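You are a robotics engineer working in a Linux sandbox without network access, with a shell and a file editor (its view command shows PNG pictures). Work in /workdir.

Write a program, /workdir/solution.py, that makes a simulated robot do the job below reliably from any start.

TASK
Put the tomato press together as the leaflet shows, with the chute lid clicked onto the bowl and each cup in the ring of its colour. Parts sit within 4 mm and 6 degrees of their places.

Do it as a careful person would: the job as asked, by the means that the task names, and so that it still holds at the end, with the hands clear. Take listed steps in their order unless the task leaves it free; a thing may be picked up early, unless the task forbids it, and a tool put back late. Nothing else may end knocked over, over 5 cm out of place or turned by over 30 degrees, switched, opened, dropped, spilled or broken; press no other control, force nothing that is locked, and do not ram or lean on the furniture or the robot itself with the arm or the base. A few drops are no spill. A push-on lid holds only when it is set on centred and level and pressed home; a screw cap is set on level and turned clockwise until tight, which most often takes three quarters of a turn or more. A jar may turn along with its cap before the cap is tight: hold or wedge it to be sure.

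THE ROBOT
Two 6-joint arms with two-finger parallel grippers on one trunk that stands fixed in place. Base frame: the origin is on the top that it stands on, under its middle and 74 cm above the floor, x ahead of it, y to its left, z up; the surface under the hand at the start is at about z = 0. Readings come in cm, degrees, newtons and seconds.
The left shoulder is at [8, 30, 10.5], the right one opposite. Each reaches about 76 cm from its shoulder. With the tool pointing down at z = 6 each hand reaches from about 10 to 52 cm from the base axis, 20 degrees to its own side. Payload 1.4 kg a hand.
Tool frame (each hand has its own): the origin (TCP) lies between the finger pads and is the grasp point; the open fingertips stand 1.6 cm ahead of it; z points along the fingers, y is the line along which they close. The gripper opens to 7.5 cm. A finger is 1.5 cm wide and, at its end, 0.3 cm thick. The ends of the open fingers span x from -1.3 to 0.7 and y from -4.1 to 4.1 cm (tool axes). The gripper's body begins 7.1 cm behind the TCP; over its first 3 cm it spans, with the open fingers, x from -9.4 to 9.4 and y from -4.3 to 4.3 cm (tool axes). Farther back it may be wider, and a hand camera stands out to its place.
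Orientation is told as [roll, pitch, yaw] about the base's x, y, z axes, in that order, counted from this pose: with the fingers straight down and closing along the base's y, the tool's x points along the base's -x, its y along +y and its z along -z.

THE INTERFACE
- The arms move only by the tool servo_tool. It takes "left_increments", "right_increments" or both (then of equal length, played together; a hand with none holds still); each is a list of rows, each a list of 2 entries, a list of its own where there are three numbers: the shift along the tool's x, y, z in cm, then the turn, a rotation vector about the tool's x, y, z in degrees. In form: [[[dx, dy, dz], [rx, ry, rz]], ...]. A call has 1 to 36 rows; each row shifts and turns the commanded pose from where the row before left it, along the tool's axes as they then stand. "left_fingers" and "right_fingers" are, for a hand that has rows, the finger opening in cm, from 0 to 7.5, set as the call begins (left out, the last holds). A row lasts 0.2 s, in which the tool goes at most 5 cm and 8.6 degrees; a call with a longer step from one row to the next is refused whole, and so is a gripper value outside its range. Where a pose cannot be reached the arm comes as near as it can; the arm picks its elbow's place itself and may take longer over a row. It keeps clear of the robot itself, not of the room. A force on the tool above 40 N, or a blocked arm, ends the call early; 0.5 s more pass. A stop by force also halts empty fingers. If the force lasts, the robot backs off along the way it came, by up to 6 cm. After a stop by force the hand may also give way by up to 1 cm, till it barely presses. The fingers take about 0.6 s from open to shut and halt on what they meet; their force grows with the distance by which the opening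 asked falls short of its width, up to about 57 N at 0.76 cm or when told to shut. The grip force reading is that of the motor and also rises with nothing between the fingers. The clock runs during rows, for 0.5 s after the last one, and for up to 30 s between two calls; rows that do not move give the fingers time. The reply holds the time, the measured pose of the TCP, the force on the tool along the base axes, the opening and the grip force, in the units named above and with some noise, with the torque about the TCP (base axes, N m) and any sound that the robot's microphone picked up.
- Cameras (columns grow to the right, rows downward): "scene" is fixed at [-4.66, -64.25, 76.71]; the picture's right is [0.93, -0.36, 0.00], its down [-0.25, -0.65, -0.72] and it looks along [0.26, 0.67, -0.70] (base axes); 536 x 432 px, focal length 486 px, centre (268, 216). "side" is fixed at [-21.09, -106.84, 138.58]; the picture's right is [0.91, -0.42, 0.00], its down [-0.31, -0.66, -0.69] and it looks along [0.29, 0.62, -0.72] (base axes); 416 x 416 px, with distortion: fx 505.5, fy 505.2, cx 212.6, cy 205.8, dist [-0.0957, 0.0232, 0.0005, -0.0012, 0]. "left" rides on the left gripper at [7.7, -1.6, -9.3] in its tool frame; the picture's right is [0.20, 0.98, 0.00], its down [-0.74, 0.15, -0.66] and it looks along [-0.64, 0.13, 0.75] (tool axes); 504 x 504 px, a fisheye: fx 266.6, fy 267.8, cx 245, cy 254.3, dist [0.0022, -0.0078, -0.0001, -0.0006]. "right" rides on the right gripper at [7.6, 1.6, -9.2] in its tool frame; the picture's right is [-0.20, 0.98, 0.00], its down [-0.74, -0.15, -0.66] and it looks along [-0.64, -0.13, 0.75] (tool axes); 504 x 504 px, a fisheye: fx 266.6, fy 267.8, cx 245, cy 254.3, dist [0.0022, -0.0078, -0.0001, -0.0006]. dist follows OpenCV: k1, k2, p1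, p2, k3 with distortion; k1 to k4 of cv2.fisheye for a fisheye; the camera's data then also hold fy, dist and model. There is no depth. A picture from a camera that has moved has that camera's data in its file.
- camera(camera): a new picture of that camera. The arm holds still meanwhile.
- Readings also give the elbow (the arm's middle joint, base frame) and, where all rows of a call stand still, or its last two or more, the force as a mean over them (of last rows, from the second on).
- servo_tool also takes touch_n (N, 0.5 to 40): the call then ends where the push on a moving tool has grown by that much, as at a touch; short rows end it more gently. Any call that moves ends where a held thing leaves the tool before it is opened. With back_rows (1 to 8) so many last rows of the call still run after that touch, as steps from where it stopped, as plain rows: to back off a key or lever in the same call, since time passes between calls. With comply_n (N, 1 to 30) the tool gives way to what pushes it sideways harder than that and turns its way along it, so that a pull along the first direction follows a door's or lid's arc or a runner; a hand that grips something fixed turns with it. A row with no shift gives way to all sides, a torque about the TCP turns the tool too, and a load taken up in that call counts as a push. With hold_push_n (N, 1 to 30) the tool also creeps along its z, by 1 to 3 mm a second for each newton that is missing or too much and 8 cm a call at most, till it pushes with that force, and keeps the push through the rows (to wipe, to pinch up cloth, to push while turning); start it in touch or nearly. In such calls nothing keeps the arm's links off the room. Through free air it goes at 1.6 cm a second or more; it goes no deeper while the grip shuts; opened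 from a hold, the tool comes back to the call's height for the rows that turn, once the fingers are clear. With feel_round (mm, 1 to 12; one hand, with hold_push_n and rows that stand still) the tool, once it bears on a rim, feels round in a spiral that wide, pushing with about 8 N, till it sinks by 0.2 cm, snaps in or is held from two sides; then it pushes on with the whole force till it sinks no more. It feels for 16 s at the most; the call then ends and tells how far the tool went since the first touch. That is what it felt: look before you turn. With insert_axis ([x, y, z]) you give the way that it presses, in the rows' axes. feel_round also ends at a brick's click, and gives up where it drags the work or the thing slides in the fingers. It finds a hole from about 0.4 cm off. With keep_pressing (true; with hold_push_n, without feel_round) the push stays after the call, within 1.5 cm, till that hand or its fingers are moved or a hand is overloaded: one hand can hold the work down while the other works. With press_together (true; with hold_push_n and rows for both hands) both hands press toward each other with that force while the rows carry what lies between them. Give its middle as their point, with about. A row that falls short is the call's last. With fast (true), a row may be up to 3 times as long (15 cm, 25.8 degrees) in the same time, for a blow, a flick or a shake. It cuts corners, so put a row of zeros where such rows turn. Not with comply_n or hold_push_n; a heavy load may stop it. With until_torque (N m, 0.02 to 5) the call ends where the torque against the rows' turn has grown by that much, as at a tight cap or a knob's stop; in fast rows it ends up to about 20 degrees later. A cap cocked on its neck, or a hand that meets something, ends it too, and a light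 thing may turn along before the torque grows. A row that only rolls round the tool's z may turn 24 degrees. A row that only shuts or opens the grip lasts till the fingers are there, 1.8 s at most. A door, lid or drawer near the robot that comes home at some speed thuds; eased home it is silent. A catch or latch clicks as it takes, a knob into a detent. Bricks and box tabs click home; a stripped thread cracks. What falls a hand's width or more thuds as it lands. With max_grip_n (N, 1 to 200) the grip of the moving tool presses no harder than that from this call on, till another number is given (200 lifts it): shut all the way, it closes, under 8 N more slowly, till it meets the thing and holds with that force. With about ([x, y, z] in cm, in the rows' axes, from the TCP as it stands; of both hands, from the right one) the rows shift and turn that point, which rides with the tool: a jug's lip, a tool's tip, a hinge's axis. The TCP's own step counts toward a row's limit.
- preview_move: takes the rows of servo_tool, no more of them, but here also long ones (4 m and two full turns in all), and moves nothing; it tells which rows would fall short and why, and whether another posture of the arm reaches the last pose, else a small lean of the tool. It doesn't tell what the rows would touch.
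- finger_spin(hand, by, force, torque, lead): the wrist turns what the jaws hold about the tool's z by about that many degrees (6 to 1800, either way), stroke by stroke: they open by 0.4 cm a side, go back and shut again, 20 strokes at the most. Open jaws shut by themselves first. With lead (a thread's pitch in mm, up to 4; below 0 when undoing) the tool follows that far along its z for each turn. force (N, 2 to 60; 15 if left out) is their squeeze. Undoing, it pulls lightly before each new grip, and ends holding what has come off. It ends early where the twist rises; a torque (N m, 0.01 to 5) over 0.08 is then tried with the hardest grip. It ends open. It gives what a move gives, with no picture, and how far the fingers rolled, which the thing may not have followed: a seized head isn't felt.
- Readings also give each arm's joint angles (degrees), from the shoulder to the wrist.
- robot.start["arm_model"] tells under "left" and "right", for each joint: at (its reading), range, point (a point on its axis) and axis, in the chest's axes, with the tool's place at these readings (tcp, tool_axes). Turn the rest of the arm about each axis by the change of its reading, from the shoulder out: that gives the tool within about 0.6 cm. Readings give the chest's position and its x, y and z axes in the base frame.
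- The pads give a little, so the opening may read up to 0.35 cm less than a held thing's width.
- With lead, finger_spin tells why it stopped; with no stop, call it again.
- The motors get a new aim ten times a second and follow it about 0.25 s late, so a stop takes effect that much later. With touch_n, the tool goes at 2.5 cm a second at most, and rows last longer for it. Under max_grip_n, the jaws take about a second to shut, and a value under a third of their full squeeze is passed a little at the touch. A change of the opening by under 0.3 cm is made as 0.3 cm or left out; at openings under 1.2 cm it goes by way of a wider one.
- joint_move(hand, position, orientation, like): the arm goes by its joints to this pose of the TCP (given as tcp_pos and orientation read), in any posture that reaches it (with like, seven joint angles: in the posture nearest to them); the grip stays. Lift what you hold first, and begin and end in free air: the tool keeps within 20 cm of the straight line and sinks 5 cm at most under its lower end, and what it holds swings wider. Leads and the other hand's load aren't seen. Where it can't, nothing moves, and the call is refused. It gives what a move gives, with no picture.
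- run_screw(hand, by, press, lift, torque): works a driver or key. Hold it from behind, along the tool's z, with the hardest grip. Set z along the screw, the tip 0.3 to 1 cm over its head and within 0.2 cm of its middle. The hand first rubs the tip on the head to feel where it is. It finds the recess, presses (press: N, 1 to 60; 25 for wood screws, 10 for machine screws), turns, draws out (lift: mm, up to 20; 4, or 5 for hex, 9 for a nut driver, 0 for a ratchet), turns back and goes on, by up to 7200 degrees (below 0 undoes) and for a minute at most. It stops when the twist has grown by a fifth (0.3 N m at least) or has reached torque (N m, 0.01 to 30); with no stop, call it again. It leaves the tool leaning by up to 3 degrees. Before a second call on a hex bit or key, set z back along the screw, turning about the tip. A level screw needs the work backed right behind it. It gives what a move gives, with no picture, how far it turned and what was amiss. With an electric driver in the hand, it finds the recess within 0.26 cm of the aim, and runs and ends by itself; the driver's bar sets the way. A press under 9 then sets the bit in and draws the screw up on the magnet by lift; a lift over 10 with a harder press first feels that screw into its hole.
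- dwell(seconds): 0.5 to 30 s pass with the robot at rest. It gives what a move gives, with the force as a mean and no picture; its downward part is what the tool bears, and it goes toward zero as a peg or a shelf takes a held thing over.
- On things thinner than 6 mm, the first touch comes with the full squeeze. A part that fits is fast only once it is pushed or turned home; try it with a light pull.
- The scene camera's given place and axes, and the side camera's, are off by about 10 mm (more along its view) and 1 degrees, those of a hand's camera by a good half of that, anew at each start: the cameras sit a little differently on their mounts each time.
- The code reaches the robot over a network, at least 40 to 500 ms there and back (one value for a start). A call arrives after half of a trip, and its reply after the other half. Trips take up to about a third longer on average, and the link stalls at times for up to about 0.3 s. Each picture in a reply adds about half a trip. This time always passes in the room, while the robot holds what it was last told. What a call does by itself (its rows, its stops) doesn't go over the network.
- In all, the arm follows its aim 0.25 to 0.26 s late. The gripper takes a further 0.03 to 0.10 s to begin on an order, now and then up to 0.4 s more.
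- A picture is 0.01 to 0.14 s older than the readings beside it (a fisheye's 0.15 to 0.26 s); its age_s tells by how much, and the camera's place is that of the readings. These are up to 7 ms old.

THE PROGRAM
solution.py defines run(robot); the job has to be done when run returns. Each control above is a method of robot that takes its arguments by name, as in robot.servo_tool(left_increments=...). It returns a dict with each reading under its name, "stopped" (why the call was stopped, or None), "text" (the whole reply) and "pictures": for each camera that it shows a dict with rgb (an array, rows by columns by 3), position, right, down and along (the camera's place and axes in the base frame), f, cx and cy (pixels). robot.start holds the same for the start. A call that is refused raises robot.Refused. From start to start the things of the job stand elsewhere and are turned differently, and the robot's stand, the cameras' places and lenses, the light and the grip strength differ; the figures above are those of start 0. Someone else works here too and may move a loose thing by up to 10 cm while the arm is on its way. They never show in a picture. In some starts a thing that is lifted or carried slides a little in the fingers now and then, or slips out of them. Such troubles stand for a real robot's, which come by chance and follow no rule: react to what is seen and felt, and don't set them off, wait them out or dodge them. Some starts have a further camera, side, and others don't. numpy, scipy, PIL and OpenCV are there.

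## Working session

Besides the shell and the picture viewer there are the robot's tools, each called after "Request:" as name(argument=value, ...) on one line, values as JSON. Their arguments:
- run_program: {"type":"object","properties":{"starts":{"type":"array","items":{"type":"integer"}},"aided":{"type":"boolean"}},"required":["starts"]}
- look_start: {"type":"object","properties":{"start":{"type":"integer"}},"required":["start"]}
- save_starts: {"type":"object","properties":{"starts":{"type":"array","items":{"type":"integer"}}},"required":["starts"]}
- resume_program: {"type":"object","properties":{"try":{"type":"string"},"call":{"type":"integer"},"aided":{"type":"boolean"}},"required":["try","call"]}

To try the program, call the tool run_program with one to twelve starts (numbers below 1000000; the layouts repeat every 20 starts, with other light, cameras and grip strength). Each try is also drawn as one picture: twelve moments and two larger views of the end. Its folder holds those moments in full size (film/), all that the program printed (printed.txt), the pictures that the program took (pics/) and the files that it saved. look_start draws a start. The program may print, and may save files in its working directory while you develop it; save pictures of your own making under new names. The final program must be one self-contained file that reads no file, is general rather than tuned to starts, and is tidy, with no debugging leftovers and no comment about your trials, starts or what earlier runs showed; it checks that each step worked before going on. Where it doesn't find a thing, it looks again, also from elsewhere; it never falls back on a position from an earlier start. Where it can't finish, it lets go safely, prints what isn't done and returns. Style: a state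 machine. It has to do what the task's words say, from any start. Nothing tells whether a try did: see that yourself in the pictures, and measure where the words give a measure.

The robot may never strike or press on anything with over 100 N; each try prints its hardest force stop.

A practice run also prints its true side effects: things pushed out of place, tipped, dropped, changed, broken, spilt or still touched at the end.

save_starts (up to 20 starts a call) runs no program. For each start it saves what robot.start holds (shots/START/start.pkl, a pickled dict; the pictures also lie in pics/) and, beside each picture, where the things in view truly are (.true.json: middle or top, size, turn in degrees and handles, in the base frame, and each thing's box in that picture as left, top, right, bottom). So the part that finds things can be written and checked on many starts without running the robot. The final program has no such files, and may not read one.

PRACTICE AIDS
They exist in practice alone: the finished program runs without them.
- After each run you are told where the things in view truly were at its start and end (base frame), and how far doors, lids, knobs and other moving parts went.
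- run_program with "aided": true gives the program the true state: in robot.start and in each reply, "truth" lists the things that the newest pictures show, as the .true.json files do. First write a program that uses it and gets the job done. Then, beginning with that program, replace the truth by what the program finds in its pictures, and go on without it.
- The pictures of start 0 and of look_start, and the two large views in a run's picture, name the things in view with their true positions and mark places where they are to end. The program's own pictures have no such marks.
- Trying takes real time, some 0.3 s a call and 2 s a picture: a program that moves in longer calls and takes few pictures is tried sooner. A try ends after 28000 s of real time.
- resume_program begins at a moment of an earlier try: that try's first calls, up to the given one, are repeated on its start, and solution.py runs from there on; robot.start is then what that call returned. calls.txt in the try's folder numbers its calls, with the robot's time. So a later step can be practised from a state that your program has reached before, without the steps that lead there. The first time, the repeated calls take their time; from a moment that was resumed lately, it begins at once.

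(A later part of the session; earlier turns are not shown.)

```bash
cd /workdir; cat src/i_plan.py
```

```text
# ---------------------------------------------------------------- grips and ways

TURNS = np.arange(0, 360, 10)
DROPS = np.array([0, 0.3, 0.5, 0.7, 0.9, 1.1])
UNEASY = np.array([110, np.inf, np.inf, np.inf, 70, 130])
STAND_OFF, HOVER, FAR, LEAST_ROOM = 3.5, 2.0, 4.0, 0.15


@dataclasses.dataclass
class Hold:
    """A way to hold a part."""

    lip: tuple          # radius and height of the edge that the fingers pass; at radius 0 they take it across
    depth: float        # how far they pass it
    width: float        # of what they hold
    gape: float         # how much wider than that they are opened
    tilts: tuple        # of the tool from the upright
    lean: float = 0     # of the wall that they hold
    shut: float = 0     # the opening asked for to hold it
    slant: bool = False  # the fingers come and go along their own length, and not along the wall
    upturned: bool = False  # they come from the part's foot
    askew: float = 0    # they come at this angle to the wall, and turn the part by it as they shut

    def stance(self, part):
        """The pose for which the part is gripped: its own, but a soft ring that leans is taken as if it lay level."""
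        middle = shift(*part.middle)
        M = part.world @ middle
        if not self.shut or abs(M[2, 2]) < 0.5:
            return part.world
        return pose(turn_onto(M[:3, 2], UP * np.sign(M[2, 2])) @ M[:3, :3], M[:3, 3]) @ inv(middle)

    def grip(self, turn, side, tilt):
        """The tool's pose in the part's axes, and the way in which it comes off the part."""
        wall = rot_z(turn) @ rot_x(-side * (self.lean + self.askew))
        R = wall @ rot_y(-tilt) @ TOOL_DOWN
        tips = rot_z(turn) @ [0, side * self.lip[0], self.lip[1]]
        beyond = self.depth / 2 * math.tan(math.radians(tilt - 20)) if tilt < 55 else 1.2
        tips += wall @ [max(beyond, -1.2), 0, -self.depth]
        away = -R[:, 2] / max(math.cos(math.radians(tilt)), 0.7) if self.slant else wall[:, 2]
        axes = pose(rot_x(180), (0, 0, self.lip[1])) if self.upturned else np.eye(4)
        return axes @ pose(R, tips - R @ [-0.13, 0, 1.6]), axes[:3, :3] @ away

    def for_setting_aside(self):
        """The same hold at all the tilts that may help to set a part down elsewhere, or to stand it up."""
        tilts = range(-15, 46, 15) if self.shut or self.lip[0] else range(-45, 121, 15)
        return dataclasses.replace(self, tilts=tilts, slant=not self.shut)


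@dataclasses.dataclass(eq=False)
class Step:
    """A step of the leaflet."""

    part: str
    host: str           # what it sits on
    seat: np.ndarray    # its pose in the host's axes
    entry: float        # the height over the seat at which the narrow fit begins
    weight: float
    holds: list
    spares: tuple = ()  # further holds, good only for setting it aside
    period: int = 10    # it fits its seat at every so many degrees of turn
    play: float = 0     # how far it can turn either way in that fit
    clicks: bool = False
    aside: bool = False  # it is only set down on the table, to be taken anew
    offered: bool = False  # it isn't even set down, but held out to the other hand

    def set_aside(self, base, place, period=10):
        """The step that sets the same part down at a pose on the table."""
        holds = [hold.for_setting_aside() for hold in self.holds] + list(self.spares)
        return Step(self.part, "base", inv(base.world) @ place, 0.5, self.weight, holds, period=period, aside=True)

    def offer(self, base, place):
        """The step that takes the same part as it lies on its head, and holds it out at a pose in the air."""
        step = self.set_aside(base, place)
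        holds = [dataclasses.replace(hold, upturned=True) for hold in step.holds]
        return dataclasses.replace(step, holds=holds, offered=True)


def edgewise(radius, height):
    """The hold on a wide rim for which the tool lies nearly in the rim's plane."""
    return Hold((radius, height), 0.6, 0.7, 2.4, (55, 65, 72), slant=True)


def leaflet_steps(red_side):
    """The steps in their order; red_side is the side of the base (1 or -1) on which the red ring lies."""
    tilts = (10, 20, 30, 40, 50)
    cups = [Step(name, "base", shift(side * RING[0], RING[1], 0.45), 0.85, 0.5,
                 [Hold((3.26, 7.0), 1.6, 0.35, 2.0, (0, 10, 20, 30, 40), lean=3)],
                 spares=[Hold((0, 7.0), 3.0, 6.5, 1.0, range(45, 121, 15), slant=True)])
            for name, side in (("red cup", red_side), ("green cup", -red_side))]
    return cups + [
        Step("bowl", "base", shift(0, 0, 9.9), 1.8, 1.6, [Hold((5.33, 6.2), 2.0, 0.4, 2.0, tilts)],
             spares=[edgewise(5.33, 6.2)], period=360, play=1.8),
        Step("seal", "base", shift(0, 0, 10.4), 1.3, 0.1,
             [Hold((0, 1.15), 0.87, 4.44, 1.1, (11, 14, 18, 22), shut=4.0)],
             spares=[Hold((1.83, 1.15), 0.7, 0.7, 1.4, (-12, -5, 5, 15, 30, 45), slant=True, askew=askew)
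                     for askew in (0, 12, 25)]),
        Step("cage", "bowl", shift(0, 0, 0.5), 5.7, 0.6, [Hold((4.78, 6.38), 1.0, 0.4, 1.8, tilts)],
             spares=[edgewise(4.78, 6.38)], period=60),
        Step("sieve", "bowl", shift(0, 0, 0.5), 1.2, 0.9, [Hold((4.22, 7.6), 1.2, 0.45, 1.8, tilts)],
             spares=[edgewise(4.22, 7.6)]),
        Step("auger", "base", shift(0, 0, 11.75), 2.6, 0.9, [Hold((0, 7.4), 1.9, 1.52, 2.0, tilts)],
             spares=[Hold((0, 4.6), 2.4, 5.6, 1.8, range(60, 136, 15), slant=True)], period=60, play=10),
        Step("lid", "bowl", shift(0, 0, 5.4), 0.9, 1.0, [Hold((0, 8.5), 2.8, 4.86, 2.2, tilts + (60,))], clicks=True),
        Step("funnel", "lid", shift(0, 0, 7.2), 1.3, 0.5,
             [Hold((5.18, 3.6), 1.8, 0.25, 1.7, (-20, 0, 20, 40), lean=48)]),
        Step("pusher", "lid", shift(0, 0, 4.25), 4.6, 1.0, [Hold((0, 7.9), 2.2, 2.56, 2.0, (30, 40, 50, 60))],
             spares=[Hold((0, 4.3), 1.9, 3.84, 2.0, range(60, 136, 15), slant=True)])]


def tucked(swing):
    """A posture that is high and near the shoulder, with the camera on the table."""
    return np.array([swing, -27, 100, 85, 90, 0], float)


def facing(arm, thing):
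    """Tucked postures: the first is swung toward a thing, the others ever farther outward."""
    swing = np.clip(-arm.side * heading((thing.world - arm.root)[:2, 3]), -80, 60)
    return [tucked(outward) for outward in np.arange(swing, -81, -12)]


def raised(M, by):
    return shift(0, 0, by) @ M


class Room:
    """What an arm has to keep clear of, with the other arm as it stands or else parked in a given posture."""

    def __init__(self, scene, arm, other, parked=None):
        self.scene, self.arm = scene, arm
        meeting, other_posture = (scene.carries(other), other.q) if parked is None else (False, parked)
        self.solids = [(MAST, np.eye(4), 0)] + [(t.bulk, t.world, LEAST_ROOM * t.flat) for t in scene.known()
                                                if t.holder is not arm and (meeting or t.holder is not other)]
        self.load = [np.pad(apply(t.pose, t.points[::len(t.points) // 150 + 1]), ((0, 0), (0, 1)))
                     for t in scene.known() if t.holder is arm]
        feet = [apply(t.world, t.points)[:, 2].min() for t in scene.known() if t.small]
        self.floor = min(feet + [0.3]) - LEAST_ROOM
        berth, sparse = (0.7, 1) if meeting else (4, 7)
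        hand = placed(other.true_tool(other_posture), gripper_balls(other.side, other.width))
        self.other = np.r_[self.links(other, other_posture), hand[hand[:, 3] > 0], hand[::sparse]] + [0, 0, 0, berth]

    @staticmethod
    def links(arm, q):
        frames = link_frames(arm.side, q)
        return np.concatenate([placed(frames[k], balls) for k, balls in LINK_BALLS.items()], -2)

    def gaps(self, q, width, loaded=True):
        """For each posture, the room left to the table, to the other arm, to each thing and to itself, up to FAR."""
        hand = np.vstack([gripper_balls(self.arm.side, width), *(self.load if loaded else [])])
        links, hand, bulky = self.links(self.arm, q), placed(self.arm.true_tool(q), hand), hand[:, 3] > 0
        body, upper_arm = hand[:, bulky, None], links[:, None, :len(LINK_BALLS[1])]
        to_itself = (norm((body - upper_arm)[..., :3], axis=-1) - (body + upper_arm)[..., 3]).min((1, 2)) + 0.3
        balls = np.concatenate([hand, links], 1)
        centres, radii = balls[..., :3].reshape(-1, 3), balls[..., 3].ravel()
        near = norm(centres - self.other[:, :3].mean(0), axis=1) < 40
        to_arm = np.full(len(centres), np.inf)
        to_arm[near] = (cdist(centres[near], self.other[:, :3]) - self.other[:, 3]).min(1)
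        to_things = [distance_to(solids, M, centres, FAR + radii) + give for solids, M, give in self.solids]
        gaps = [centres[:, 2] - self.floor, to_arm] + to_things
        gaps = (np.array(gaps) - radii).reshape(len(gaps), len(q), -1).min(2)
        return np.minimum(np.c_[gaps.T, to_itself], FAR)

    def strain(self, tools, width, least=LEAST_ROOM):
        """For rows of tool poses, the cost of each pose: it grows near the joints' limits and near things.

        It is infinite for the whole row where one of its poses is out of reach."""
        q = self.arm.posture_for(tools)
        reached = norm((self.arm.true_tool(q) - tools)[..., :3, 3], axis=-1) < 0.1
        slack = np.where(reached, leeway(q), -1)
        cost = 4 * np.exp(-np.maximum(slack, 0) / 5) + (((q - [0, 0, 0, 0, 90, 0]) / UNEASY) ** 2).sum(-1)
        fine = slack.min(1) > 1
        cost[~fine] = np.inf
        if fine.any():
            gaps = self.gaps(q[fine].reshape(-1, 6), width, loaded=False).reshape(fine.sum(), q.shape[1], -1)
            cost[fine] += np.where(gaps.min(2) > least, 5 * np.exp(-gaps / 0.7).sum(2), np.inf)
        return cost

    def detours(self, q, backs=(0, 7)):
        """Postures over this one, and between it and the tucked one."""
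        tool, out = forward(self.arm.side, q), [tucked(q[0]), (q + tucked(q[0])) / 2]
        across = rot_z(-self.arm.side * q[0])[:, 1]
        for rise, back in itertools.product((2.5, 5, 8, 12, 17), backs):
            for pitch in (0, 10, 20, 30, 40):
                place = tool[:3, 3] + rise * UP - back * np.cross(across, UP)
                higher = pose(rot(-pitch * across) @ tool[:3, :3], place)
                if leeway(inverse(self.arm.side, higher)) > 1:
                    out.append(inverse(self.arm.side, higher))
                    break
        return out

    def route(self, goal, width, margin):
        """The postures that lead the arm clear of everything to goal, or None."""
        side, nodes = self.arm.side, [self.arm.q] + self.detours(self.arm.q)
        first = len(nodes)
        nodes += self.detours(goal) + [goal]
        ends = np.array([nodes[0], goal])
        end_gaps, end_places = self.gaps(ends, width), forward(side, ends)[:, :3, 3]

        @functools.cache
        def length(i, j):
            return way_length(side, nodes[i], nodes[j])

        @functools.cache
        def clear(i, j):
            q = np.linspace(nodes[i], nodes[j], int(length(i, j) / 1.5) + 2)
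            away = cdist(forward(side, q)[:, :3, 3], end_places)[..., None]
            needed = np.minimum(end_gaps - 0.3 * np.abs(end_gaps) - 0.15 + 0.06 * margin * away, margin).min(1)
            return all((self.gaps(q[some], width) > needed[some]).all() for some in (np.s_[1::4], np.s_[:]))

        last = len(nodes) - 1
        ways = [(0, last)] + [(0, k, last) for k in range(1, last)]
        ways += [(0, i, j, last) for i in range(1, first) for j in range(first, last)]
        for way in sorted(ways, key=lambda w: sum(length(*leg) + 4 for leg in zip(w, w[1:]))):
            if all(clear(*leg) for leg in sorted(zip(way, way[1:]), key=lambda leg: length(*leg))):
                return [nodes[k] for k in way[1:]]
        return None


@dataclasses.dataclass
class Plan:
    arm: Arm
    hold: Hold
    choice: tuple       # of the hold's turns, sides and tilts
    grip: np.ndarray    # the tool's pose in the part's axes
    away: np.ndarray    # the way off the part, in its axes
    turn: float         # of the part on its seat
    drop: float         # the height over the seat at which it is let go
    cost: float

    def before(self, part, distance):
        """The tool's pose when its fingers are that far off the part."""
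        return self.hold.stance(part) @ shift(*self.away * (self.hold.depth + distance)) @ self.grip

    def on(self, part):
        """The tool's pose when it holds the part."""
        return self.hold.stance(part) @ self.grip

    def righted(self):
        """The plan for the part as it sits once the fingers are shut."""
        grip, away = dataclasses.replace(self.hold, askew=0).grip(*self.choice)
        return dataclasses.replace(self, grip=grip, away=away)


def seat_of(scene, step):
    return scene.things[step.host].world @ step.seat


def clear_height(scene, part, place):
    """The height at which a part that rises from this place is clear of all that stands round it."""
    points = np.concatenate([apply(t.world, t.points) for t in scene.known() if t is not part])
    under = norm((points - place[:3, 3])[:, :2], axis=1) < part.foot + 0.3
    return points[under, 2].max(initial=0) + 0.3 + HOVER


def hover_height(scene, step):
    """How high over its seat a part is clear of all that stands round the seat."""
    seat = seat_of(scene, step)
    return max(clear_height(scene, scene.things[step.part], seat) - seat[2, 3], step.entry + HOVER)


def put_costs(room, step, hold, grips, least=LEAST_ROOM):
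    """For tool poses in the seat's axes: what it costs to set the part down so, and from what height it drops.

    One that is held out is best held aslant, which leaves the other hand an easy way to it."""
    heights = np.r_[DROPS, np.linspace(DROPS[-1], hover_height(room.scene, step), 4)[1:]]
    lifts = np.array([shift(0, 0, h) for h in heights])
    strain = room.strain(lifts @ seat_of(room.scene, step) @ grips[:, None], hold.width + 0.6, least)
    costs = np.maximum.accumulate(strain[:, ::-1], axis=1)[:, ::-1][:, :len(DROPS)] + 2.5 * DROPS
    return costs.min(1) + 4 * step.offered * grips[:, 1, 1] ** 6, DROPS[costs.argmin(1)]


def best_plan(room, later_room, step, shunned, near):
    """The grip with which this arm can best take the part where it stands, and set it on its seat.

    Grips like the shunned ones cost more, and so do those far from the tool's pose near."""
    part, best = room.scene.things[step.part], None
    fits = (TURNS - TURNS[:, None]) % step.period == 0
    for hold in step.holds:
        for tilt, side in itertools.product(hold.tilts, (-1, 1) if hold.lip[0] else (1,)):
            grips, aways = (np.array(v) for v in zip(*(hold.grip(turn, side, tilt) for turn in TURNS)))
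            backs = np.array([[shift(*away * d) for d in (0, hold.depth, hold.depth + STAND_OFF)] for away in aways])
            tools = hold.stance(part) @ backs @ grips[:, None]
            take = room.strain(tools, hold.width + hold.gape).max(1) + abs(tilt - 25) / 40
            skew = np.abs(tools[:, 0, :3, 1] @ part.world[:3, 2]) * bool(hold.shut)
            take += np.where(skew < 0.25, 8 * skew, np.inf) + hold.askew / 10
            for earlier in shunned:
                take += 3 * np.exp(-norm((grips - earlier)[:, :3, :3], axis=(1, 2)) / 0.5)
            if near is not None:
                take += np.minimum(norm((tools[:, -1] - near) * [4, 4, 4, 0.5], axis=(1, 2)), 2.5)
            if take.min() >= (best.cost if best else np.inf):
                continue
            put, drops = put_costs(later_room, step, hold, grips)
            costs = np.where(fits, take[:, None] + put, np.inf)
            i, j = np.unravel_index(costs.argmin(), costs.shape)
            if costs[i, j] < (best.cost if best else np.inf):
                best = Plan(room.arm, hold, (TURNS[i], side, tilt), grips[i], aways[i],
                            TURNS[j] - TURNS[i], drops[j], costs[i, j])
    return best


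def plan_as_held(room, step, plan):
    """The plan again, for the way in which the part truly sits in the fingers; None if it can't be set down so."""
    turns = (plan.turn + TURNS)[TURNS % step.period == 0]
    grips = spin(2, turns) @ inv(room.scene.things[step.part].pose)
    put, drops = put_costs(room, step, plan.hold, grips, least=0)
    put += np.minimum(np.abs(wrap(turns - plan.turn)) / 20, 1.5)
    k = put.argmin()
    return dataclasses.replace(plan, turn=turns[k], drop=drops[k]) if np.isfinite(put[k]) else None


def free_places(scene, part, count):
    """Level, roomy places among the things, and at a handy distance from a shoulder, for a part to stand on."""
    things = [t for t in scene.known() if t is not part]
    bounds = ConvexHull(np.concatenate([apply(t.world, t.points)[:, :2] for t in things])).equations
    places = TABLE[::37]
    places = places[(places @ bounds[:, :2].T + bounds[:, 2]).max(1) < -part.foot]
    places = np.c_[places, np.zeros(len(places))]
    for tray in (t for t in things if t.name in TRAYS):
        places[np.abs(apply(inv(tray.world), places))[:, :2].max(1) < tray.foot, 2] = part.stands_at
    R = rot_z(heading(scene.base.world[:, 0]))
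    outline = part.points[::len(part.points) // 80 + 1] @ R.T
    points = (places[:, None] + outline).reshape(-1, 3)
    rooms = [distance_to(t.bulk, t.world, points, 3).reshape(len(places), -1).min(1) + 1.5 * (t.name in TRAYS)
             for t in things]
    rooms = np.min(rooms, axis=0)
    to_shoulders = cdist(places[:, :2], [(6, 30), (6, -30)])
    worth = rooms - np.abs(to_shoulders - 36).min(1) / 6 - np.maximum(to_shoulders.max(1) - 55, 0) / 15
    chosen = []
    for k in np.argsort(-worth):
        if rooms[k] > 2 and len(chosen) < count and all(norm(places[k] - p) > 8 for p in chosen):
            chosen.append(places[k])
    return [pose(R, p) for p in chosen]
```

```bash
cd /workdir; cp out/cand12.py solution.py; cat src/j_job.py
```

```text
# ---------------------------------------------------------------- the job, as a state machine

LOOKOUTS = [(name, tucked(swing)) for name, swing in
            (("left", 15), ("right", 15), ("left", 60), ("right", 60), ("right", -35), ("left", -35))]
LOOKOUTS += [(name, np.array([swing, -2.0, 80, 84, 90, 0])) for name in SIDES for swing in (-20, 15, 50)]
MEETINGS = [pose(rot_x(90 * side), (40, 0, 27)) for side in SIDES.values()]
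IN_HAND = sigmas(0.15, 0.15, 0.15, 2, 2, 2)
TURNED = sigmas(0, 0, 0, 0, 0, 15)
SET_DOWN = sigmas(0.15, 0.15, 0.3, 1.5, 1.5, 2)
JOSTLED = sigmas(0.04, 0.04, 0.01, 0.1, 0.1, 0.3)
MOVED_AT_MOST, NEAR, ALL_ROUND = 14, 28, 60
LIGHT_PUSH = 3
CLICK_PUSHES = (12, 17, 22, 27, 32)
FEELING = [(radius, 0) for radius in (0.1, 0.2, 0.3, 0.4)]
FEELING += [(0.15, sign * turn) for turn in (0.7, 1.4, 2.1, 2.8) for sign in (1, -1)]
TRIES_A_GRIP, RESEATINGS, PATIENCE = 4, 2, 14


class Job:
    """Each state is a method that returns the next one."""

    def __init__(self, robot):
        self.robot, belief = robot, Belief()
        self.scene = Scene(belief)
        self.arms = {name: Arm(robot, name, belief) for name in SIDES}
        self.arm, self.view, self.plan, self.taken = self.arms["right"], None, None, None
        self.todo, self.done, self.undone = [], [], []
        self.lookouts, self.shunned, self.setbacks, self.reseatings = list(LOOKOUTS), [], 0, 0

    def run(self, state):
        while state is not None:
            try:
                state = state()
            except Stopped as why:
                state = self.setback(f"the arm was stopped: {why}", self.recover)

    # What the states share

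    @property
    def step(self):
        return self.todo[0]

    @property
    def part(self):
        return self.scene.things[self.step.part]

    @property
    def hold(self):
        return self.plan.hold

    @property
    def holding(self):
        return bool(self.todo) and self.part.holder is self.arm

    def setback(self, what, state):
        """Goes on with that state, unless this step has gone wrong too often."""
        print(f"{self.step.part}: {what}" if self.todo else what)
        self.setbacks += 1
        if self.setbacks > PATIENCE + 4:
            return self.report
        return self.give_up if self.setbacks == PATIENCE else state

    def other(self, arm):
        return next(other for other in self.arms.values() if other is not arm)

    def parked(self, arm):
        """The arm waits swung outward, and the more so where the things show that the table goes on."""
        edge = max(apply(t.world, t.points)[:, 1].dot(arm.side).max() for t in self.scene.known())
        return tucked(-80 if edge > 51 else -35)

    def room(self, arm, later=False):
        """What the arm has to keep clear of: the other one is parked, unless for now it holds a part out."""
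        other = self.other(arm)
        return Room(self.scene, arm, other, None if self.scene.carries(other) and not later else self.parked(other))

    def plan_for(self, arm, step, near=None):
        return best_plan(self.room(arm), self.room(arm, later=True), step, self.shunned, near)

    def take_arm(self, arm):
        """Parks the other arm unless it holds a part, and works on with this one."""
        self.arm = self.other(arm)
        if np.abs(self.arm.q - self.parked(self.arm)).max() > 3 and not self.scene.carries(self.arm):
            self.go(self.parked(self.arm))
        self.arm = arm

    def way_to(self, posture, width):
        room = Room(self.scene, self.arm, self.other(self.arm))
        return room.route(posture, width, 2.0) or room.route(posture, width, 1.0)

    def go(self, posture, opening=None):
        way = self.way_to(posture, max(self.arm.width, opening or 0))
        if way is None:
            raise Stopped("there is no clear way")
        self.arm.travel(way, fingers=opening)

    def lift(self):
        """Raises the hand a little, and until the part in it is clear of all that stands round it."""
        rise = clear_height(self.scene, self.part, self.part.world) - self.part.world[2, 3] if self.holding else 0
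        self.arm.glide(raised(self.arm.world, max(rise, 2)), free=rise < 4)

    def hand_over(self, given):
        """The hand that has held the part out by this plan lets go of it, draws back, and is parked."""
        giver = given.arm
        giver.set_fingers(given.hold.width + given.hold.gape)
        giver.weight = 0
        giver.glide(shift(*self.part.world[:3, :3] @ given.away * 6) @ giver.world, free=False)
        self.take_arm(self.arm)

    def look(self, watched=None, reach=NEAR):
        """Takes a picture and follows the things near the hand in it; tells whether the watched one is there."""
        scene, arm = self.scene, self.arm
        self.view, missed = arm.look(), []
        seen = None if watched is None else scene.follow(arm, self.view, watched, unsure=True)
        for thing in scene.known():
            near = norm((thing.world - arm.world)[:3, 3]) < reach and (thing.name not in TRAYS or reach > NEAR)
            if near and thing is not watched and scene.follow(arm, self.view, thing) is False:
                missed.append(thing)
        for thing in missed:
            if thing.astray and scene.follow(arm, self.view, thing, unsure=True):
                continue
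            if thing.holder is None and thing.name not in TRAYS:
                scene.find(arm, self.view, thing, MOVED_AT_MOST)
        return seen

    def look_from(self, postures, watched=None, reach=ALL_ROUND):
        """Looks from the first of these postures that is well clear of everything and has a clear way to it."""
        arm = self.arm
        roomy = self.room(arm).gaps(np.array(postures), arm.width).min(1) > 2
        ways = (self.way_to(posture, arm.width) for posture in itertools.compress(postures, roomy))
        if way := next(filter(None, ways), None):
            arm.travel(way)
        return self.look(watched, reach)

    def look_better(self, thing, others=()):
        """Looks at a thing from that posture, close by or among the others, which shows it best."""
        arm, here, shown = self.arm, self.arm.q, []
        postures = np.array([*self.room(arm).detours(here, (-6, -3, 0, 5)), *others])
        for arm.q in postures:
            M, blockers = inv(arm.camera) @ thing.world, self.scene.blockers(arm, thing)
            shown.append(Outline(self.view, thing.solids, M, blockers).weight.sum() * unit(M[:3, 3])[2])
        arm.q = here
        return self.look_from(postures[np.argsort(shown)[::-1]], thing, NEAR)

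    def look_closely(self, thing):
        """Seeks a flat thing from close above, where it shows how it lies; tells whether it was found."""
        middle = apply(thing.world, thing.middle)
        arm = min(self.arms.values(), key=lambda arm: norm(middle - arm.root[:3, 3]))
        bearing = heading(middle - arm.root[:3, 3])
        postures = arm.posture_for(np.array([
            pose(rot_z(bearing + turn) @ rot_y(-tilt) @ TOOL_DOWN, middle) @ shift(0, 0, -back)
            for back in (7, 11, 16) for tilt in (5, 25) for turn in (0, -40, 40, -80, 80)]))
        self.take_arm(arm)
        self.look_better(thing, postures[leeway(postures) > 2])
        return self.scene.find(arm, self.view, thing, fallen=True)

    def look_into_bowl(self, ring):
        """Seeks a ring where the bowl's wall would hide it; tells whether it was found."""
        bowl, last = self.scene.things["bowl"], ring.pose
        if bowl.pose is None:
            return False
        self.scene.put(ring, None, raised(bowl.world, 0.5), FALLEN)
        ring.astray = True
        if found := self.look_closely(ring):
            return found
        ring.pose, ring.astray = last, True
        return False

    def search(self, thing):
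        """Looks for a thing in the last picture, from above, and from the lookouts; tells whether it was found."""
        scene, known = self.scene, thing.pose is not None
        if known and scene.find(self.arm, self.view, thing, MOVED_AT_MOST, fallen=True):
            return True
        if thing.flat and self.look_into_bowl(thing):
            return True
        lookouts = [(self.arm.name, facing(self.arm, thing))] if known else []
        lookouts += [(name, [posture]) for name, posture in LOOKOUTS if name == self.arm.name]
        lookouts += [(name, [posture]) for name, posture in LOOKOUTS if name != self.arm.name and not self.holding]
        for name, postures in lookouts:
            self.take_arm(self.arms[name])
            seen = self.look_from(postures, thing if known else None)
            if scene.find(self.arm, self.view, thing, fallen=True) or seen:
                return True
        return False

    def cheapest(self, step, start=None):
        """The best plan of either arm that has a way to the part, as it stands or if it stood at start."""
        part, stands = self.part, (self.part.pose, self.part.holder)
        if start is not None:
            part.pose, part.holder = start, None
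        plans = filter(None, (self.plan_for(arm, step) for arm in self.arms.values() if arm is not part.holder))
        best = next((plan for plan in sorted(plans, key=lambda plan: plan.cost) if self.room(plan.arm).route(
            plan.arm.posture_for(plan.before(part, STAND_OFF)), plan.hold.width + plan.hold.gape, 1.0)), None)
        part.pose, part.holder = stands
        return best

    def cheapest_of(self, steps, start=None):
        """The best plan, and its step, for any of some steps that are given with what they cost later on."""
        ways = [(cost + plan.cost, (plan, step)) for cost, step in steps if (plan := self.cheapest(step, start))]
        return min(ways, key=lambda way: way[0], default=(0, None))[1]

    def stopovers(self, places, tilt, turns):
        """Steps that leave the part at these places, tilted away from a shoulder or so many degrees off that way."""
        poses = [(cost, shift(*place[:3, 3]), heading((place - arm.root)[:2, 3]) + turn)
                 for cost, place in places for turn in turns for arm in self.arms.values()]
        return [(cost, self.step.set_aside(self.scene.base, at @ self.part.resting(rot_z(turn) @ rot_y(tilt))))
                for cost, at, turn in poses]

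    def by_way_of(self, way):
        """Goes on with this plan and its step before the present one, if there is one."""
        if not way:
            return self.reseat
        self.plan, step = way
        self.todo.insert(0, step)
        return self.reach

    def over_seat(self, height, x=0.0, y=0.0, turn=0.0):
        """The tool's pose that holds the part as it is to sit, at this height over its seat."""
        seat = seat_of(self.scene, self.step) @ spin(2, self.plan.turn + turn)
        return shift(x, y, height) @ seat @ inv(self.part.pose)

    def off_seat(self, step):
        """The pose of a step's part in the axes of its seat."""
        return inv(seat_of(self.scene, step)) @ self.scene.things[step.part].world

    def height(self):
        return self.part.world[2, 3] - seat_of(self.scene, self.step)[2, 3]

    def misfit(self, step):
        """How far a step's part is off its seat, as a share of what is allowed."""
        off = self.off_seat(step)
        turn = abs(wrap(heading(off[:, 0]) * 360 / step.period)) * step.period / 360
        return max(norm(off[:2, 3]) / 0.4, abs(off[2, 3]) / 0.45, tilt_of(off) / 5, turn / 5.5)

    def clicked(self):
        return "snap" in self.arm.heard or "click" in self.arm.heard

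    def disturbed(self):
        """The finished steps whose parts have been moved off their seats since."""
        parts = [self.scene.things[step.part] for step in self.done]
        return [step for step, part in zip(self.done, parts)
                if part.pose is None or self.scene.loose(part) and self.misfit(step) > 2]

    def still_there(self):
        """Takes a picture of the part where it stands, and finds its turn anew; tells whether it is there."""
        if self.part.features:
            self.scene.doubt(self.part, TURNED)
        return self.look(self.part)

    def still_held(self):
        """Takes a picture; tells whether it and the fingers' opening show the part in the hand.

        A soft ring is oval in the fingers, unless something in it holds them apart."""
        arm, part, hold = self.arm, self.part, self.hold
        part.solids = part.shape
        if arm.width < hold.shut + 0.1 and hold.shut:
            part.squash(part.pose[1, :3])
        self.look(part)
        if hold.shut:
            seen = self.scene.colour_shows(arm, self.view, part, inv(arm.mount) @ part.pose, FAINT_COLOUR)
            return seen and norm((part.pose @ self.plan.grip)[:3, 3]) < 1.2
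        return 0.3 * hold.width < arm.width < hold.width + 0.8

    def missing(self, what):
        """Goes on to seek the part."""
        self.part.holder, self.part.pose, self.part.astray = None, self.part.world, True
        return self.setback(what, self.seek)

    # The states

    def rise(self):
        """Both hands rise from the table."""
        for arm in self.arms.values():
            self.scene.fit_fingers(arm, View(self.robot.start["pictures"][arm.name]))
            tool, across = forward(arm.side, arm.q), rot_z(-arm.side * arm.q[0])[:, 1]
            lifted = pose(rot(-15 * across) @ tool[:3, :3], tool[:3, 3] + 7 * UP)
            arm.travel([inverse(arm.side, lifted), tucked(arm.q[0])])
            arm.align_aim(tucked(15))
        return self.survey

    def survey(self):
        """Looks over the table from one lookout after another, until every thing is found."""
        scene, trays_too = self.scene, len(LOOKOUTS) - len(self.lookouts) < 4
        missing = [thing for thing in scene.things.values() if thing.pose is None]
        if not self.lookouts or not any(trays_too or thing.name not in TRAYS for thing in missing):
            return self.begin
        name, posture = self.lookouts.pop(0)
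        self.arm = self.arms[name]
        if self.other(self.arm).q[0] > 30 or self.other(self.arm).q[1] > -20:
            self.other(self.arm).travel([tucked(15)])
        self.arm.travel([posture])
        self.view = self.arm.look()
        scene.fit_fingers(self.arm, self.view)
        for thing in scene.known():
            scene.follow(self.arm, self.view, thing)
        for thing in missing:
            scene.find(self.arm, self.view, thing)
        return self.survey

    def begin(self):
        """Lays the steps out for the base as it was found."""
        self.todo, self.lookouts = leaflet_steps(math.copysign(1, self.scene.red_side)), None
        if self.scene.base.pose is None:
            print("The base of the press was not found.")
            return self.report
        return self.choose

    def choose(self):
        """Picks the next step, and the arm and the grip for it."""
        again = self.disturbed()
        self.done = [step for step in self.done if step not in again]
        self.todo = again + [step for step in self.todo if not step.aside]
        if self.todo and self.part.pose is None:
            self.part.astray = True
        if self.scene.astray():
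            return self.seek
        if not self.todo:
            return self.finish
        if not self.step.clicks and self.misfit(self.step) < 1:
            self.scene.put(self.part, self.scene.base, self.part.world, SET_DOWN)
            return self.tick_off
        if self.part.flat and tilt_of(self.part.world) > 120:
            return self.turn_over
        self.plan = self.cheapest(self.step)
        return self.reach if self.plan else self.setback("no grip takes it from where it is to its seat", self.relay)

    def seek(self):
        """Seeks the things that aren't where they were thought to be; with a part in the hand, only the base."""
        base = self.scene.base
        for thing in [base] if self.holding else self.scene.astray():
            if thing.astray and not self.search(thing):
                print(f"The {thing.name} was not found.")
                thing.astray = False
                if thing is not base:
                    thing.pose = thing.holder = None
                if thing is base or self.todo and thing is self.part:
                    return self.give_up
            elif thing.flat:
                self.look_closely(thing)
        if self.holding:
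            return self.carry
        return self.setback("not all is where it was seen", self.seek) if self.scene.astray() else self.choose

    def relay(self):
        """Finds a pose on the table by way of which the part can get to its seat.

        A part that has fallen over may have to be let go leaning, or first be laid down another way round."""
        step, part, base = self.step, self.part, self.scene.base
        upright = tilt_of(part.world) < 35 or not part.lying_tilts()
        onward = [(plan.cost, place) for place in free_places(self.scene, part, 5)
                  if (plan := self.cheapest(step, place))]
        stands = [(cost, step.set_aside(base, place, step.period if upright else 10)) for cost, place in onward]
        way = self.cheapest_of(stands)
        if not way and not upright:
            leans = self.stopovers(onward[:3], part.safe_lean(), [0])
            lying = min(part.lying_tilts(), key=lambda tilt: abs(tilt - tilt_of(part.world)))
            way = self.cheapest_of(leans)
            for _, lay in self.stopovers(onward[:3], lying, [0, 50, -50, 100, -100]):
                if not way and (plan := self.cheapest(lay)) and self.cheapest_of(leans[:2], seat_of(self.scene, lay)):
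                    way = plan, lay
        return self.by_way_of(way)

    def turn_over(self):
        """A ring that lies on its head is turned over by passing it from hand to hand."""
        return self.by_way_of(self.cheapest_of([(0, self.step.offer(self.scene.base, at)) for at in MEETINGS]))

    def reseat(self):
        """A ring that no grip reaches in the bowl comes to lie otherwise when the bowl is lifted and set on again."""
        ring, bowl = self.part, self.scene.things["bowl"]
        inside = ring.flat and norm(apply(inv(bowl.world) @ ring.world, ring.middle) - bowl.middle) < bowl.foot
        if not inside or self.reseatings == RESEATINGS:
            return self.give_up
        self.todo.insert(0, next(step for step in self.done if step.part == bowl.name))
        self.done.remove(self.step)
        self.reseatings, self.shunned, ring.pose, ring.holder = self.reseatings + 1, [], None, None
        self.plan = self.cheapest(self.step)
        return self.reach if self.plan else self.choose

    def reach(self):
        """Goes to the part, and sees from close by whether the grip still suits it."""
        arm, part = self.plan.arm, self.part
        self.take_arm(arm)
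        self.go(arm.posture_for(self.plan.before(part, STAND_OFF)), self.hold.width + self.hold.gape)
        seen = self.still_there()
        if seen is None:
            seen = self.look_better(part)
        if not seen:
            return self.missing("it isn't where it was")
        step = dataclasses.replace(self.step, holds=[self.hold])
        self.plan = self.plan_for(arm, step, arm.world)
        if self.plan is None:
            return self.setback("this hand can't take it as it stands", self.choose)
        way = gap(arm.world, self.plan.before(part, STAND_OFF))
        if norm(way[:3]) > 2.5 or norm(way[3:]) > 15:
            self.go(arm.posture_for(self.plan.before(part, STAND_OFF)))
        return self.grasp

    def grasp(self):
        """Lowers the fingers over the part, shuts them and lifts it."""
        step, arm, part, plan, hold = self.step, self.arm, self.part, self.plan, self.hold
        arm.glide(plan.before(part, 1.2), speed=1)
        if self.still_there() is False:
            return self.missing("it isn't where it was")
        arm.settle(plan.before(part, 0.6), np.zeros(3), 0.15, tries=4)
        arm.glide(plan.on(part), free=False)
        if norm((arm.world - plan.on(part))[:3, 3]) > 0.9:
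            arm.glide(plan.before(part, STAND_OFF), free=False)
            self.shunned.append(plan.grip)
            return self.setback("the fingers met it", self.reach)
        arm.settle(plan.on(part), np.zeros(3), 0.12, tries=2)
        arm.set_fingers(hold.shut)
        given = self.taken if self.scene.carries(self.other(arm)) else None
        self.plan = self.taken = plan.righted()
        self.scene.put(part, arm, part.world @ plan.grip @ inv(self.plan.grip), IN_HAND)
        arm.weight, arm.weight_at = step.weight, apply(part.pose, part.middle)
        if given:
            self.hand_over(given)
        self.lift()
        arm.heard = ""
        if self.still_held():
            return self.carry
        self.shunned.append(plan.grip)
        return self.lost

    def carry(self):
        """Takes the part to over its seat."""
        plan, planned = plan_as_held(self.room(self.arm), self.step, self.plan), self.part.pose
        if plan is None:
            return self.setback("as it is held, it can't be set on its seat", self.set_down)
        self.plan, seat = plan, seat_of(self.scene, self.step)
        self.go(self.arm.posture_for(self.over_seat(hover_height(self.scene, self.step))))
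        if not self.still_held():
            return self.lost
        if self.step.offered:
            self.shunned = []
            return self.choose
        if self.scene.base.astray or norm((seat_of(self.scene, self.step) - seat)[:3, 3]) > 3:
            return self.setback("the base has been moved", self.seek)
        slid = gap(planned, self.part.pose)
        if norm(slid[:3]) > 0.8 or norm(slid[3:]) > 8:
            return self.setback("it slid in the fingers", self.carry)
        return self.enter

    def enter(self):
        """Brings the part to just over its narrow fit, looks once more, and centres it."""
        step, arm, foot = self.step, self.arm, self.part.pose[:3, 3]
        if self.height() > step.entry + 3.5:
            arm.settle(self.over_seat(hover_height(self.scene, step) - 1), foot, 0.3)
        arm.glide(self.over_seat(step.entry + 0.8), speed=0.8)
        seat = seat_of(self.scene, step)
        if not self.still_held():
            return self.lost
        if self.scene.base.astray or norm((seat_of(self.scene, step) - seat)[:3, 3]) > 1.5:
            self.lift()
            return self.setback("the base has been moved", self.seek)
        arm.settle(self.over_seat(step.entry + 0.5), self.part.pose[:3, 3], 0.08)
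        arm.heard = ""
        return self.lower

    def lower(self):
        """Lowers the part with a light push, first into its narrow fit and then down to its seat."""
        step, drop = self.step, self.plan.drop
        for goal in sorted({max(step.entry - 1.2, drop), drop}, reverse=True):
            for push in (0, LIGHT_PUSH):
                if self.height() > goal + (0.25 if push else 0.1):
                    self.arm.glide(self.over_seat(goal), speed=0.4, free=False, push=push)
            if self.height() > goal + 0.5:
                return self.feel
        return self.press if step.clicks else self.release

    def feel(self):
        """The part bears on a rim: under a light push it is led round and turned until it sinks."""
        height = self.height()
        for radius, turn in FEELING:
            if turn and not self.step.play:
                break
            self.arm.glide(*(self.over_seat(height - 0.3, *rot_z(a)[:2, 0] * radius, turn * self.step.play)
                             for a in np.linspace(0, 360, 8)), free=False, push=LIGHT_PUSH)
            if self.height() < height - 0.3:
                self.scene.belief.turn(self.part, -(turn + 0.6 * np.sign(turn)) * self.step.play, 2)
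                return self.lower
        return self.setback("it doesn't go onto its seat", self.recover)

    def press(self):
        """Pushes straight down, harder each time, until the part clicks."""
        arm, tool = self.arm, self.over_seat(0)
        for push in CLICK_PUSHES:
            if not self.clicked():
                arm.glide(tool, free=False, push=push)
        arm.glide(arm.world, free=False)
        return self.release if self.clicked() else self.setback("it didn't click", self.recover)

    def release(self):
        """Opens the fingers and draws them off the part."""
        step, arm, part, scene = self.step, self.arm, self.part, self.scene
        away, turn = part.world[:3, :3] @ self.plan.away, heading(self.off_seat(step)[:, 0])
        rise = max(hover_height(scene, step) - self.height() - self.hold.depth - 3, 1)
        arm.set_fingers(self.hold.width + (self.hold.gape if step.aside else 0.8))
        arm.weight = 0
        scene.put(part, None if step.aside else scene.base, seat_of(scene, step) @ pose(rot_z(turn)), SET_DOWN)
        if 4 < tilt_of(part.world) < 35 and step.aside:
            scene.put(part, None, part.stood_up(), STANDING)
        scene.doubt(scene.things[step.host], JOSTLED)
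        off = shift(*away * (self.hold.depth + 0.5)) @ arm.world
        with contextlib.suppress(Stopped):
            arm.glide(off, raised(off, rise), speed=0.8, free=False)
        return self.check

    def check(self):
        """Sees whether the part sits on its seat; a ring's edges are so like its seat's that its colour must show."""
        step, part = self.step, self.part
        part.astray = part.flat
        seen = self.look(part) or self.look_better(part)
        if seen and (step.aside or (self.clicked() if step.clicks else self.misfit(step) < 1)):
            return self.tick_off
        self.shunned.append(self.plan.grip)
        if part.flat or not seen:
            return self.missing("it isn't plainly seen on its seat")
        return self.setback("it doesn't sit right", self.choose)

    def tick_off(self):
        """The step is done."""
        step, self.shunned = self.todo.pop(0), []
        if not step.aside:
            self.done.append(step)
            self.setbacks = 0
        return self.choose

    def lost(self):
        """The part is not in the fingers: it has fallen onto its seat, or onto the table."""
        part, arm = self.part, self.arm
        if norm(self.off_seat(self.step)[:2, 3]) < 1.5:
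            return self.setback("it left the fingers over its seat", self.release)
        self.scene.put(part, None, part.stood_up(), STANDING)
        arm.weight = 0
        arm.set_fingers(self.hold.width + self.hold.gape)
        self.look()
        return self.missing("it isn't in the fingers")

    def set_down(self):
        """Finds a free place on which the part can be set down, upright or else as it is held."""
        part, places = self.part, free_places(self.scene, self.part, 8)
        if self.step.aside and len(self.todo) > 1:
            self.todo.pop(0)
        rests = [part.resting(R) for R in [rot_x(180)] * part.flat + [part.world[:3, :3]]]
        for place in places + [shift(*place[:3, 3]) @ rest for rest in rests for place in places]:
            aside = self.step.set_aside(self.scene.base, place)
            if plan_as_held(self.room(self.arm), aside, self.plan):
                self.todo.insert(0, aside)
                return self.carry
        return self.report

    def recover(self):
        """The hand rises, looks, and takes the step up again; what keeps going wrong is tried with another grip."""
        with contextlib.suppress(Stopped):
            self.lift()
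            self.arm.align_aim(self.arm.q)
        if self.lookouts is not None:
            return self.survey
        if not self.holding:
            self.look()
            self.shunned += [self.plan.grip] if self.plan else []
            return self.choose
        if not self.still_held():
            return self.lost
        if self.setbacks % TRIES_A_GRIP:
            return self.carry
        self.shunned.append(self.plan.grip)
        return self.set_down

    def give_up(self):
        """Leaves the rest undone; a part that is held is set down first."""
        if self.taken and self.scene.carries(self.taken.arm):
            self.plan = self.taken
            self.take_arm(self.plan.arm)
        state = self.set_down() if self.holding else self.finish
        kept = 1 if state == self.carry else 0
        self.todo, self.undone = self.todo[:kept], self.undone + self.todo[kept:]
        return state

    def finish(self):
        """Both hands go clear, and a last look shows whether all is still in its place."""
        self.take_arm(self.arm)
        self.look_from(facing(self.arm, self.scene.base))
        if not self.undone and (self.scene.astray() or self.disturbed()):
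            return self.setback("Something has been moved.", self.choose)
        return self.report

    def report(self):
        left = [step.part for step in self.undone + self.todo if not step.aside]
        print("Not put in place: " + ", ".join(left) + "." if left else "The press is put together.")


def run(robot):
    job = Job(robot)
    job.run(job.rise)
```

```bash
cd /workdir; cat dev/t57.py; cat dev/t58.py; cat dev/off.py; cat src/e_kin.py
```

```text
# feasibility map of taking a standing part near the right shoulder (any set-aside hold), with the route
exec(open('/workdir/dev/off.py').read())
name=sys.argv[1]
j=job('046_start119','167_relay'); sc=j.scene
S={s.part:s for s in leaflet_steps(1)}; j.todo=[S[name]]; part=j.part
print('auger est',sc.things['auger'].world[:3,3].round(2),{n:a.q.round() for n,a in j.arms.items()})
if name!='auger': sc.things['auger'].pose=None
arm=j.arms['right']; step=j.step.set_aside(sc.base,shift(30,-8,0.3))
for n in ('lid','funnel','pusher'):
    if n!=name: sc.things[n].pose=None
for r in np.arange(7,15.1,1):
    row=''
    for b in range(-60,91,15):
        part.holder=None; part.pose=shift(*(np.array([6,-30,0])+rot_z(b)[:,0]*r))
        p=j.plan_for(arm,step)
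        if not p: row+='    .   '; continue
        ok=j.room(arm).route(arm.posture_for(p.before(part,STAND_OFF)),p.hold.width+p.hold.gape,1.0)
        row+=f' {p.choice[2]:3d}/{p.cost:2.0f}'+(' ' if ok else '!')
    print(f'{r:4.1f}',row,flush=True)
# best slack (joint leeway, self gap) over finely sampled grips for a part near the right shoulder
exec(open('/workdir/dev/off.py').read())
j=job('046_start119','167_relay'); sc=j.scene
S={s.part:s for s in leaflet_steps(1)}; j.todo=[S['auger']]; part=j.part
for n in ('lid','funnel','pusher'): sc.things[n].pose=None
h0=S['auger'].holds[0].for_setting_aside()
print('tool error of right arm',gap(forward(-1,j.arms['right'].q),j.arms['right'].world).round(1))
for an,tilts,askews in (('right',range(-45,31,5),(0,)),('right',range(-45,31,5),(-12,12)),('left',range(30,100,10),(0,))):
  arm=j.arms[an]; print(an,askews)
  for r in (7,8,9,10,11):
    part.holder=None; part.pose=shift(*(np.array([6,-30,0])+rot_z(10)[:,0]*r)); room=j.room(arm); best=[]
    for askew in askews:
      hold=dataclasses.replace(h0,askew=askew)
      for tilt in tilts:
        T=np.arange(0,360,5)
        grips,aways=(np.array(v) for v in zip(*(hold.grip(t,1,tilt) for t in T)))
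        backs=np.array([[shift(*a*d) for d in (0,hold.depth,hold.depth+STAND_OFF)] for a in aways])
        tools=part.world@backs@grips[:,None]; q=arm.posture_for(tools)
        ok=(norm((arm.true_tool(q)-tools)[...,:3,3],axis=-1)<.1).all(1); lee=leeway(q).min(1)
        for k in np.flatnonzero(ok&(lee>1)):
            g=room.gaps(q[k],hold.width+hold.gape,False).min(0)
            best.append((round(min(g[1],g[-1]),2),tilt,int(T[k]),askew,round(lee[k],1),g[[0,1,-1]].round(1),round(g[2:-1].min(),2),q[k,0].round()))
    best=sorted((b for b in best if b[6]>.15),key=lambda b:-b[0]); print(' r',r,*best[:1])
# offline: load a dumped state
import os,sys; os.makedirs('/tmp/off',exist_ok=True); _cwd=os.getcwd(); os.chdir('/tmp/off')
exec(open('/workdir/dev/harness.py').read()); os.chdir(_cwd)
class Fake:
    def __init__(s): s.start=start(0)
def job(run,name):
    d=pickle.load(open(sorted(glob.glob(f"/workdir/runs/{run}*/state{name}*"),key=len)[0],'rb')); j=Job(Fake()); load(j,d); return j
def pic(run,n):
    f=glob.glob(f'/workdir/runs/{run}*/pics/{n:03d}_*.png')[0]; d=json.load(open(f[:-4]+'.json')); d['rgb']=cv2.imread(f)[:,:,::-1]; return d
def shot(run,call):
    d=min(glob.glob(f"/workdir/runs/{run}*"),key=len); cams=[int(l.split()[0]) for l in open(d+'/calls.txt') if 'camera' in l]
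    fs=[f for f in sorted(glob.glob(d+'/pics/*.png')) if not os.path.basename(f).startswith('000')]
    f=fs[len(fs)-len(cams)+cams.index(call)]; p=json.load(open(f[:-4]+'.json')); p['rgb']=cv2.imread(f)[:,:,::-1]; return p
def relook(j,run,call):
    p=shot(run,call); a=j.arm; a.q=inverse(a.side,camera_pose(p)@inv(a.drawn_mount)); a.loosen(); j.view=View(p); return j.view
# ---------------------------------------------------------------- arm kinematics, for arrays of postures

SIDES = {"left": 1, "right": -1}
LOW = np.array([-110.0, -33, 26, -85, 12, -116])
HIGH = np.array([125.0, 100, 142, 86, 168, 116])
JOINT_AXES = (2, 1, 1, 1, 0, 2)
JOINT_ZEROS = np.array([0, 0, 90, 90, 90, 0])
UPPER_ARM, FOREARM, WRIST = 26.4, (24.5, 0, 6), 7.4
WRIST_TO_TOOL = pose(TOOL_DOWN, (-4.4, 0, -16.63))
HAND_MIDDLE = (-4.4, 0, -11)


def spin(axis, degrees):
    """Poses that turn about the x, y or z axis by these angles."""
    a = np.radians(degrees)
    M = np.broadcast_to(np.eye(4), np.shape(a) + (4, 4)).copy()
    i, j = (axis + 1) % 3, (axis + 2) % 3
    M[..., i, i] = M[..., j, j] = np.cos(a)
    M[..., j, i], M[..., i, j] = np.sin(a), -np.sin(a)
    return M


def joint_signs(side):
    return np.array([-side, 1, 1, 1, side, side])


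def link_frames(side, q):
    """The frame after each of the six joints, and last that of the tool."""
    links = ((6, 30 * side, 10.5), (2, 0, 0), (0, 0, UPPER_ARM), FOREARM, (0, 0, -WRIST), (0, 0, 0))
    angles, M, frames = (np.asarray(q, float) - JOINT_ZEROS) * joint_signs(side), np.eye(4), []
    for k, link in enumerate(links):
        M = M @ shift(*link) @ spin(JOINT_AXES[k], angles[..., k])
        frames.append(M)
    return frames + [M @ WRIST_TO_TOOL]


def forward(side, q):
    return link_frames(side, q)[-1]


def inverse(side, M):
    """Joint angles for these tool poses; the elbow is stretched out where they lie too far."""
    M = M @ inv(WRIST_TO_TOOL)
    x, y, z = np.moveaxis(M[..., :3, 3] - [6, 30 * side, 10.5], -1, 0)
    swing = np.arctan2(y, x)
    R = spin(2, -np.degrees(swing)) @ M
    pitch, roll = np.arctan2(R[..., 0, 2], R[..., 2, 2]), np.arctan2(R[..., 1, 0], R[..., 1, 1])
    lean = np.arcsin(np.clip(-R[..., 1, 2], -1, 1))
    r, z = np.hypot(x, y) - 2 + WRIST * np.sin(pitch), z + WRIST * np.cos(pitch)
    length, crook = math.hypot(FOREARM[0], FOREARM[2]), math.atan2(FOREARM[2], FOREARM[0])
    bend = np.arccos(np.clip((r * r + z * z - UPPER_ARM ** 2 - length ** 2) / (2 * UPPER_ARM * length), -1, 1))
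    shoulder = np.arctan2(r, z) - np.arctan2(length * np.sin(bend), UPPER_ARM + length * np.cos(bend))
    elbow = bend + crook - np.pi / 2
    angles = np.stack([swing, shoulder, elbow, pitch - shoulder - elbow, lean, roll], -1)
    return np.degrees(angles) * joint_signs(side) + JOINT_ZEROS


def leeway(q):
    """Degrees to the nearest joint limit."""
    return np.minimum(q - LOW, HIGH - q).min(-1)


def jacobian(side, q):
    """The tool's nudge for a degree of each joint."""
    *frames, tool = link_frames(side, q)
    return np.array([carried(F, tool)[:, 3 + k] for F, k in zip(frames, JOINT_AXES)]).T * joint_signs(side)


def weight_pull(side, q, point=HAND_MIDDLE):
    """The lever by which a weight at this point of the tool turns each joint."""
    *frames, tool = link_frames(side, q)
    weight_at = (tool @ np.r_[point, 1])[..., :3]
    return np.stack([(np.cross(weight_at - F[..., :3, 3], -UP) * F[..., :3, k]).sum(-1)
                     for F, k in zip(frames, JOINT_AXES)], -1) * joint_signs(side)


def gripper_balls(side, width):
    """Balls (x, y, z, radius) in tool axes that stand for the fingers, the gripper's body and its camera."""
    levels = np.array([[(x, width / 2 + y, z) for x in np.linspace(*xs, 3) for y in ys] for xs, ys, z in FINGER])
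    finger = np.concatenate([np.linspace(levels[0], levels[1], 7)[:-1], np.linspace(levels[1], levels[2], 8),
                             [levels[2] + [0, 0.2, -1.5]]]).reshape(-1, 3)
    fingers = np.c_[np.r_[finger, finger * [1, -1, 1]], np.zeros(2 * len(finger))]
    body = [(x, y, -8.2, 1.7) for x in (-7.7, -4.4, -1.2) for y in (-3, 0, 3)]
    body += [(-9.1, y, z, 0.4) for y in (-4, -2, 0, 2, 4) for z in (-6.9, -9.7)]
    motor = [(-4.4, 0, z, 3.5) for z in (-11.5, -15)]
    camera = [(7.7, -1.6 * side, -9.6, 2.3), (5, -side, -11, 1.6), (2, -side / 2, -12, 1.6)]
    return np.r_[fingers, body, motor, camera]


LINK_BALLS = {1: [(0, 0, z, 4.2) for z in (0, 7, 14, 21, 26.4)],
              2: [(x, 0, 6, 4.2) for x in (5, 11.5, 18, 24.5)],
              4: [(0, 0, 0, 4.4), (0, 0, 4, 4.4)]}


def placed(M, balls):
    """The balls for each of the poses M."""
    balls = np.asarray(balls, float)
    centres = balls[:, :3] @ M[..., :3, :3].swapaxes(-1, -2) + M[..., None, :3, 3]
    return np.concatenate([centres, np.broadcast_to(balls[:, 3:], centres.shape[:-1] + (1,))], -1)
```

```bash
cd /workdir; ls runs | grep -E "start(19|39|59|79|99|119)$"; ls shots; cat runs/045_start119/printed.txt | head; ls runs/045_start119 runs/046_start119 | head -40; for s in shots/19 shots/39; do ls $s $s/pics 2>/dev/null; done
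```

```text
006_start19
015_start19
019_start19
020_start19
024_start39
027_start19
042_start79
043_start79
045_start119
046_start119
0
1
10
11
12
13
14
15
16
17
18
19
2
3
4
5
6
7
8
9
auger: no grip takes it from where it is to its seat
Not put in place: auger, lid, funnel, pusher.
runs/045_start119:
calls.txt
film
film.png
pics
printed.txt
solution.py

runs/046_start119:
calls.txt
film
film.png
lags.jsonl
log.txt
look001.jpg
look002.jpg
look003.jpg
look004.jpg
look005.jpg
look006.jpg
look007.jpg
look008.jpg
look009.jpg
look010.jpg
look011.jpg
look012.jpg
look013.jpg
look014.jpg
look015.jpg
look016.jpg
look017.jpg
look018.jpg
look019.jpg
look020.jpg
look021.jpg
look022.jpg
look023.jpg
look024.jpg
look025.jpg
look026.jpg
shots/19:
pics
start.pkl

shots/19/pics:
000_left.json
000_left.png
000_left.true.json
000_right.json
000_right.png
000_right.true.json
000_scene.json
000_scene.png
000_scene.true.json
000_side.json
000_side.png
000_side.true.json
```

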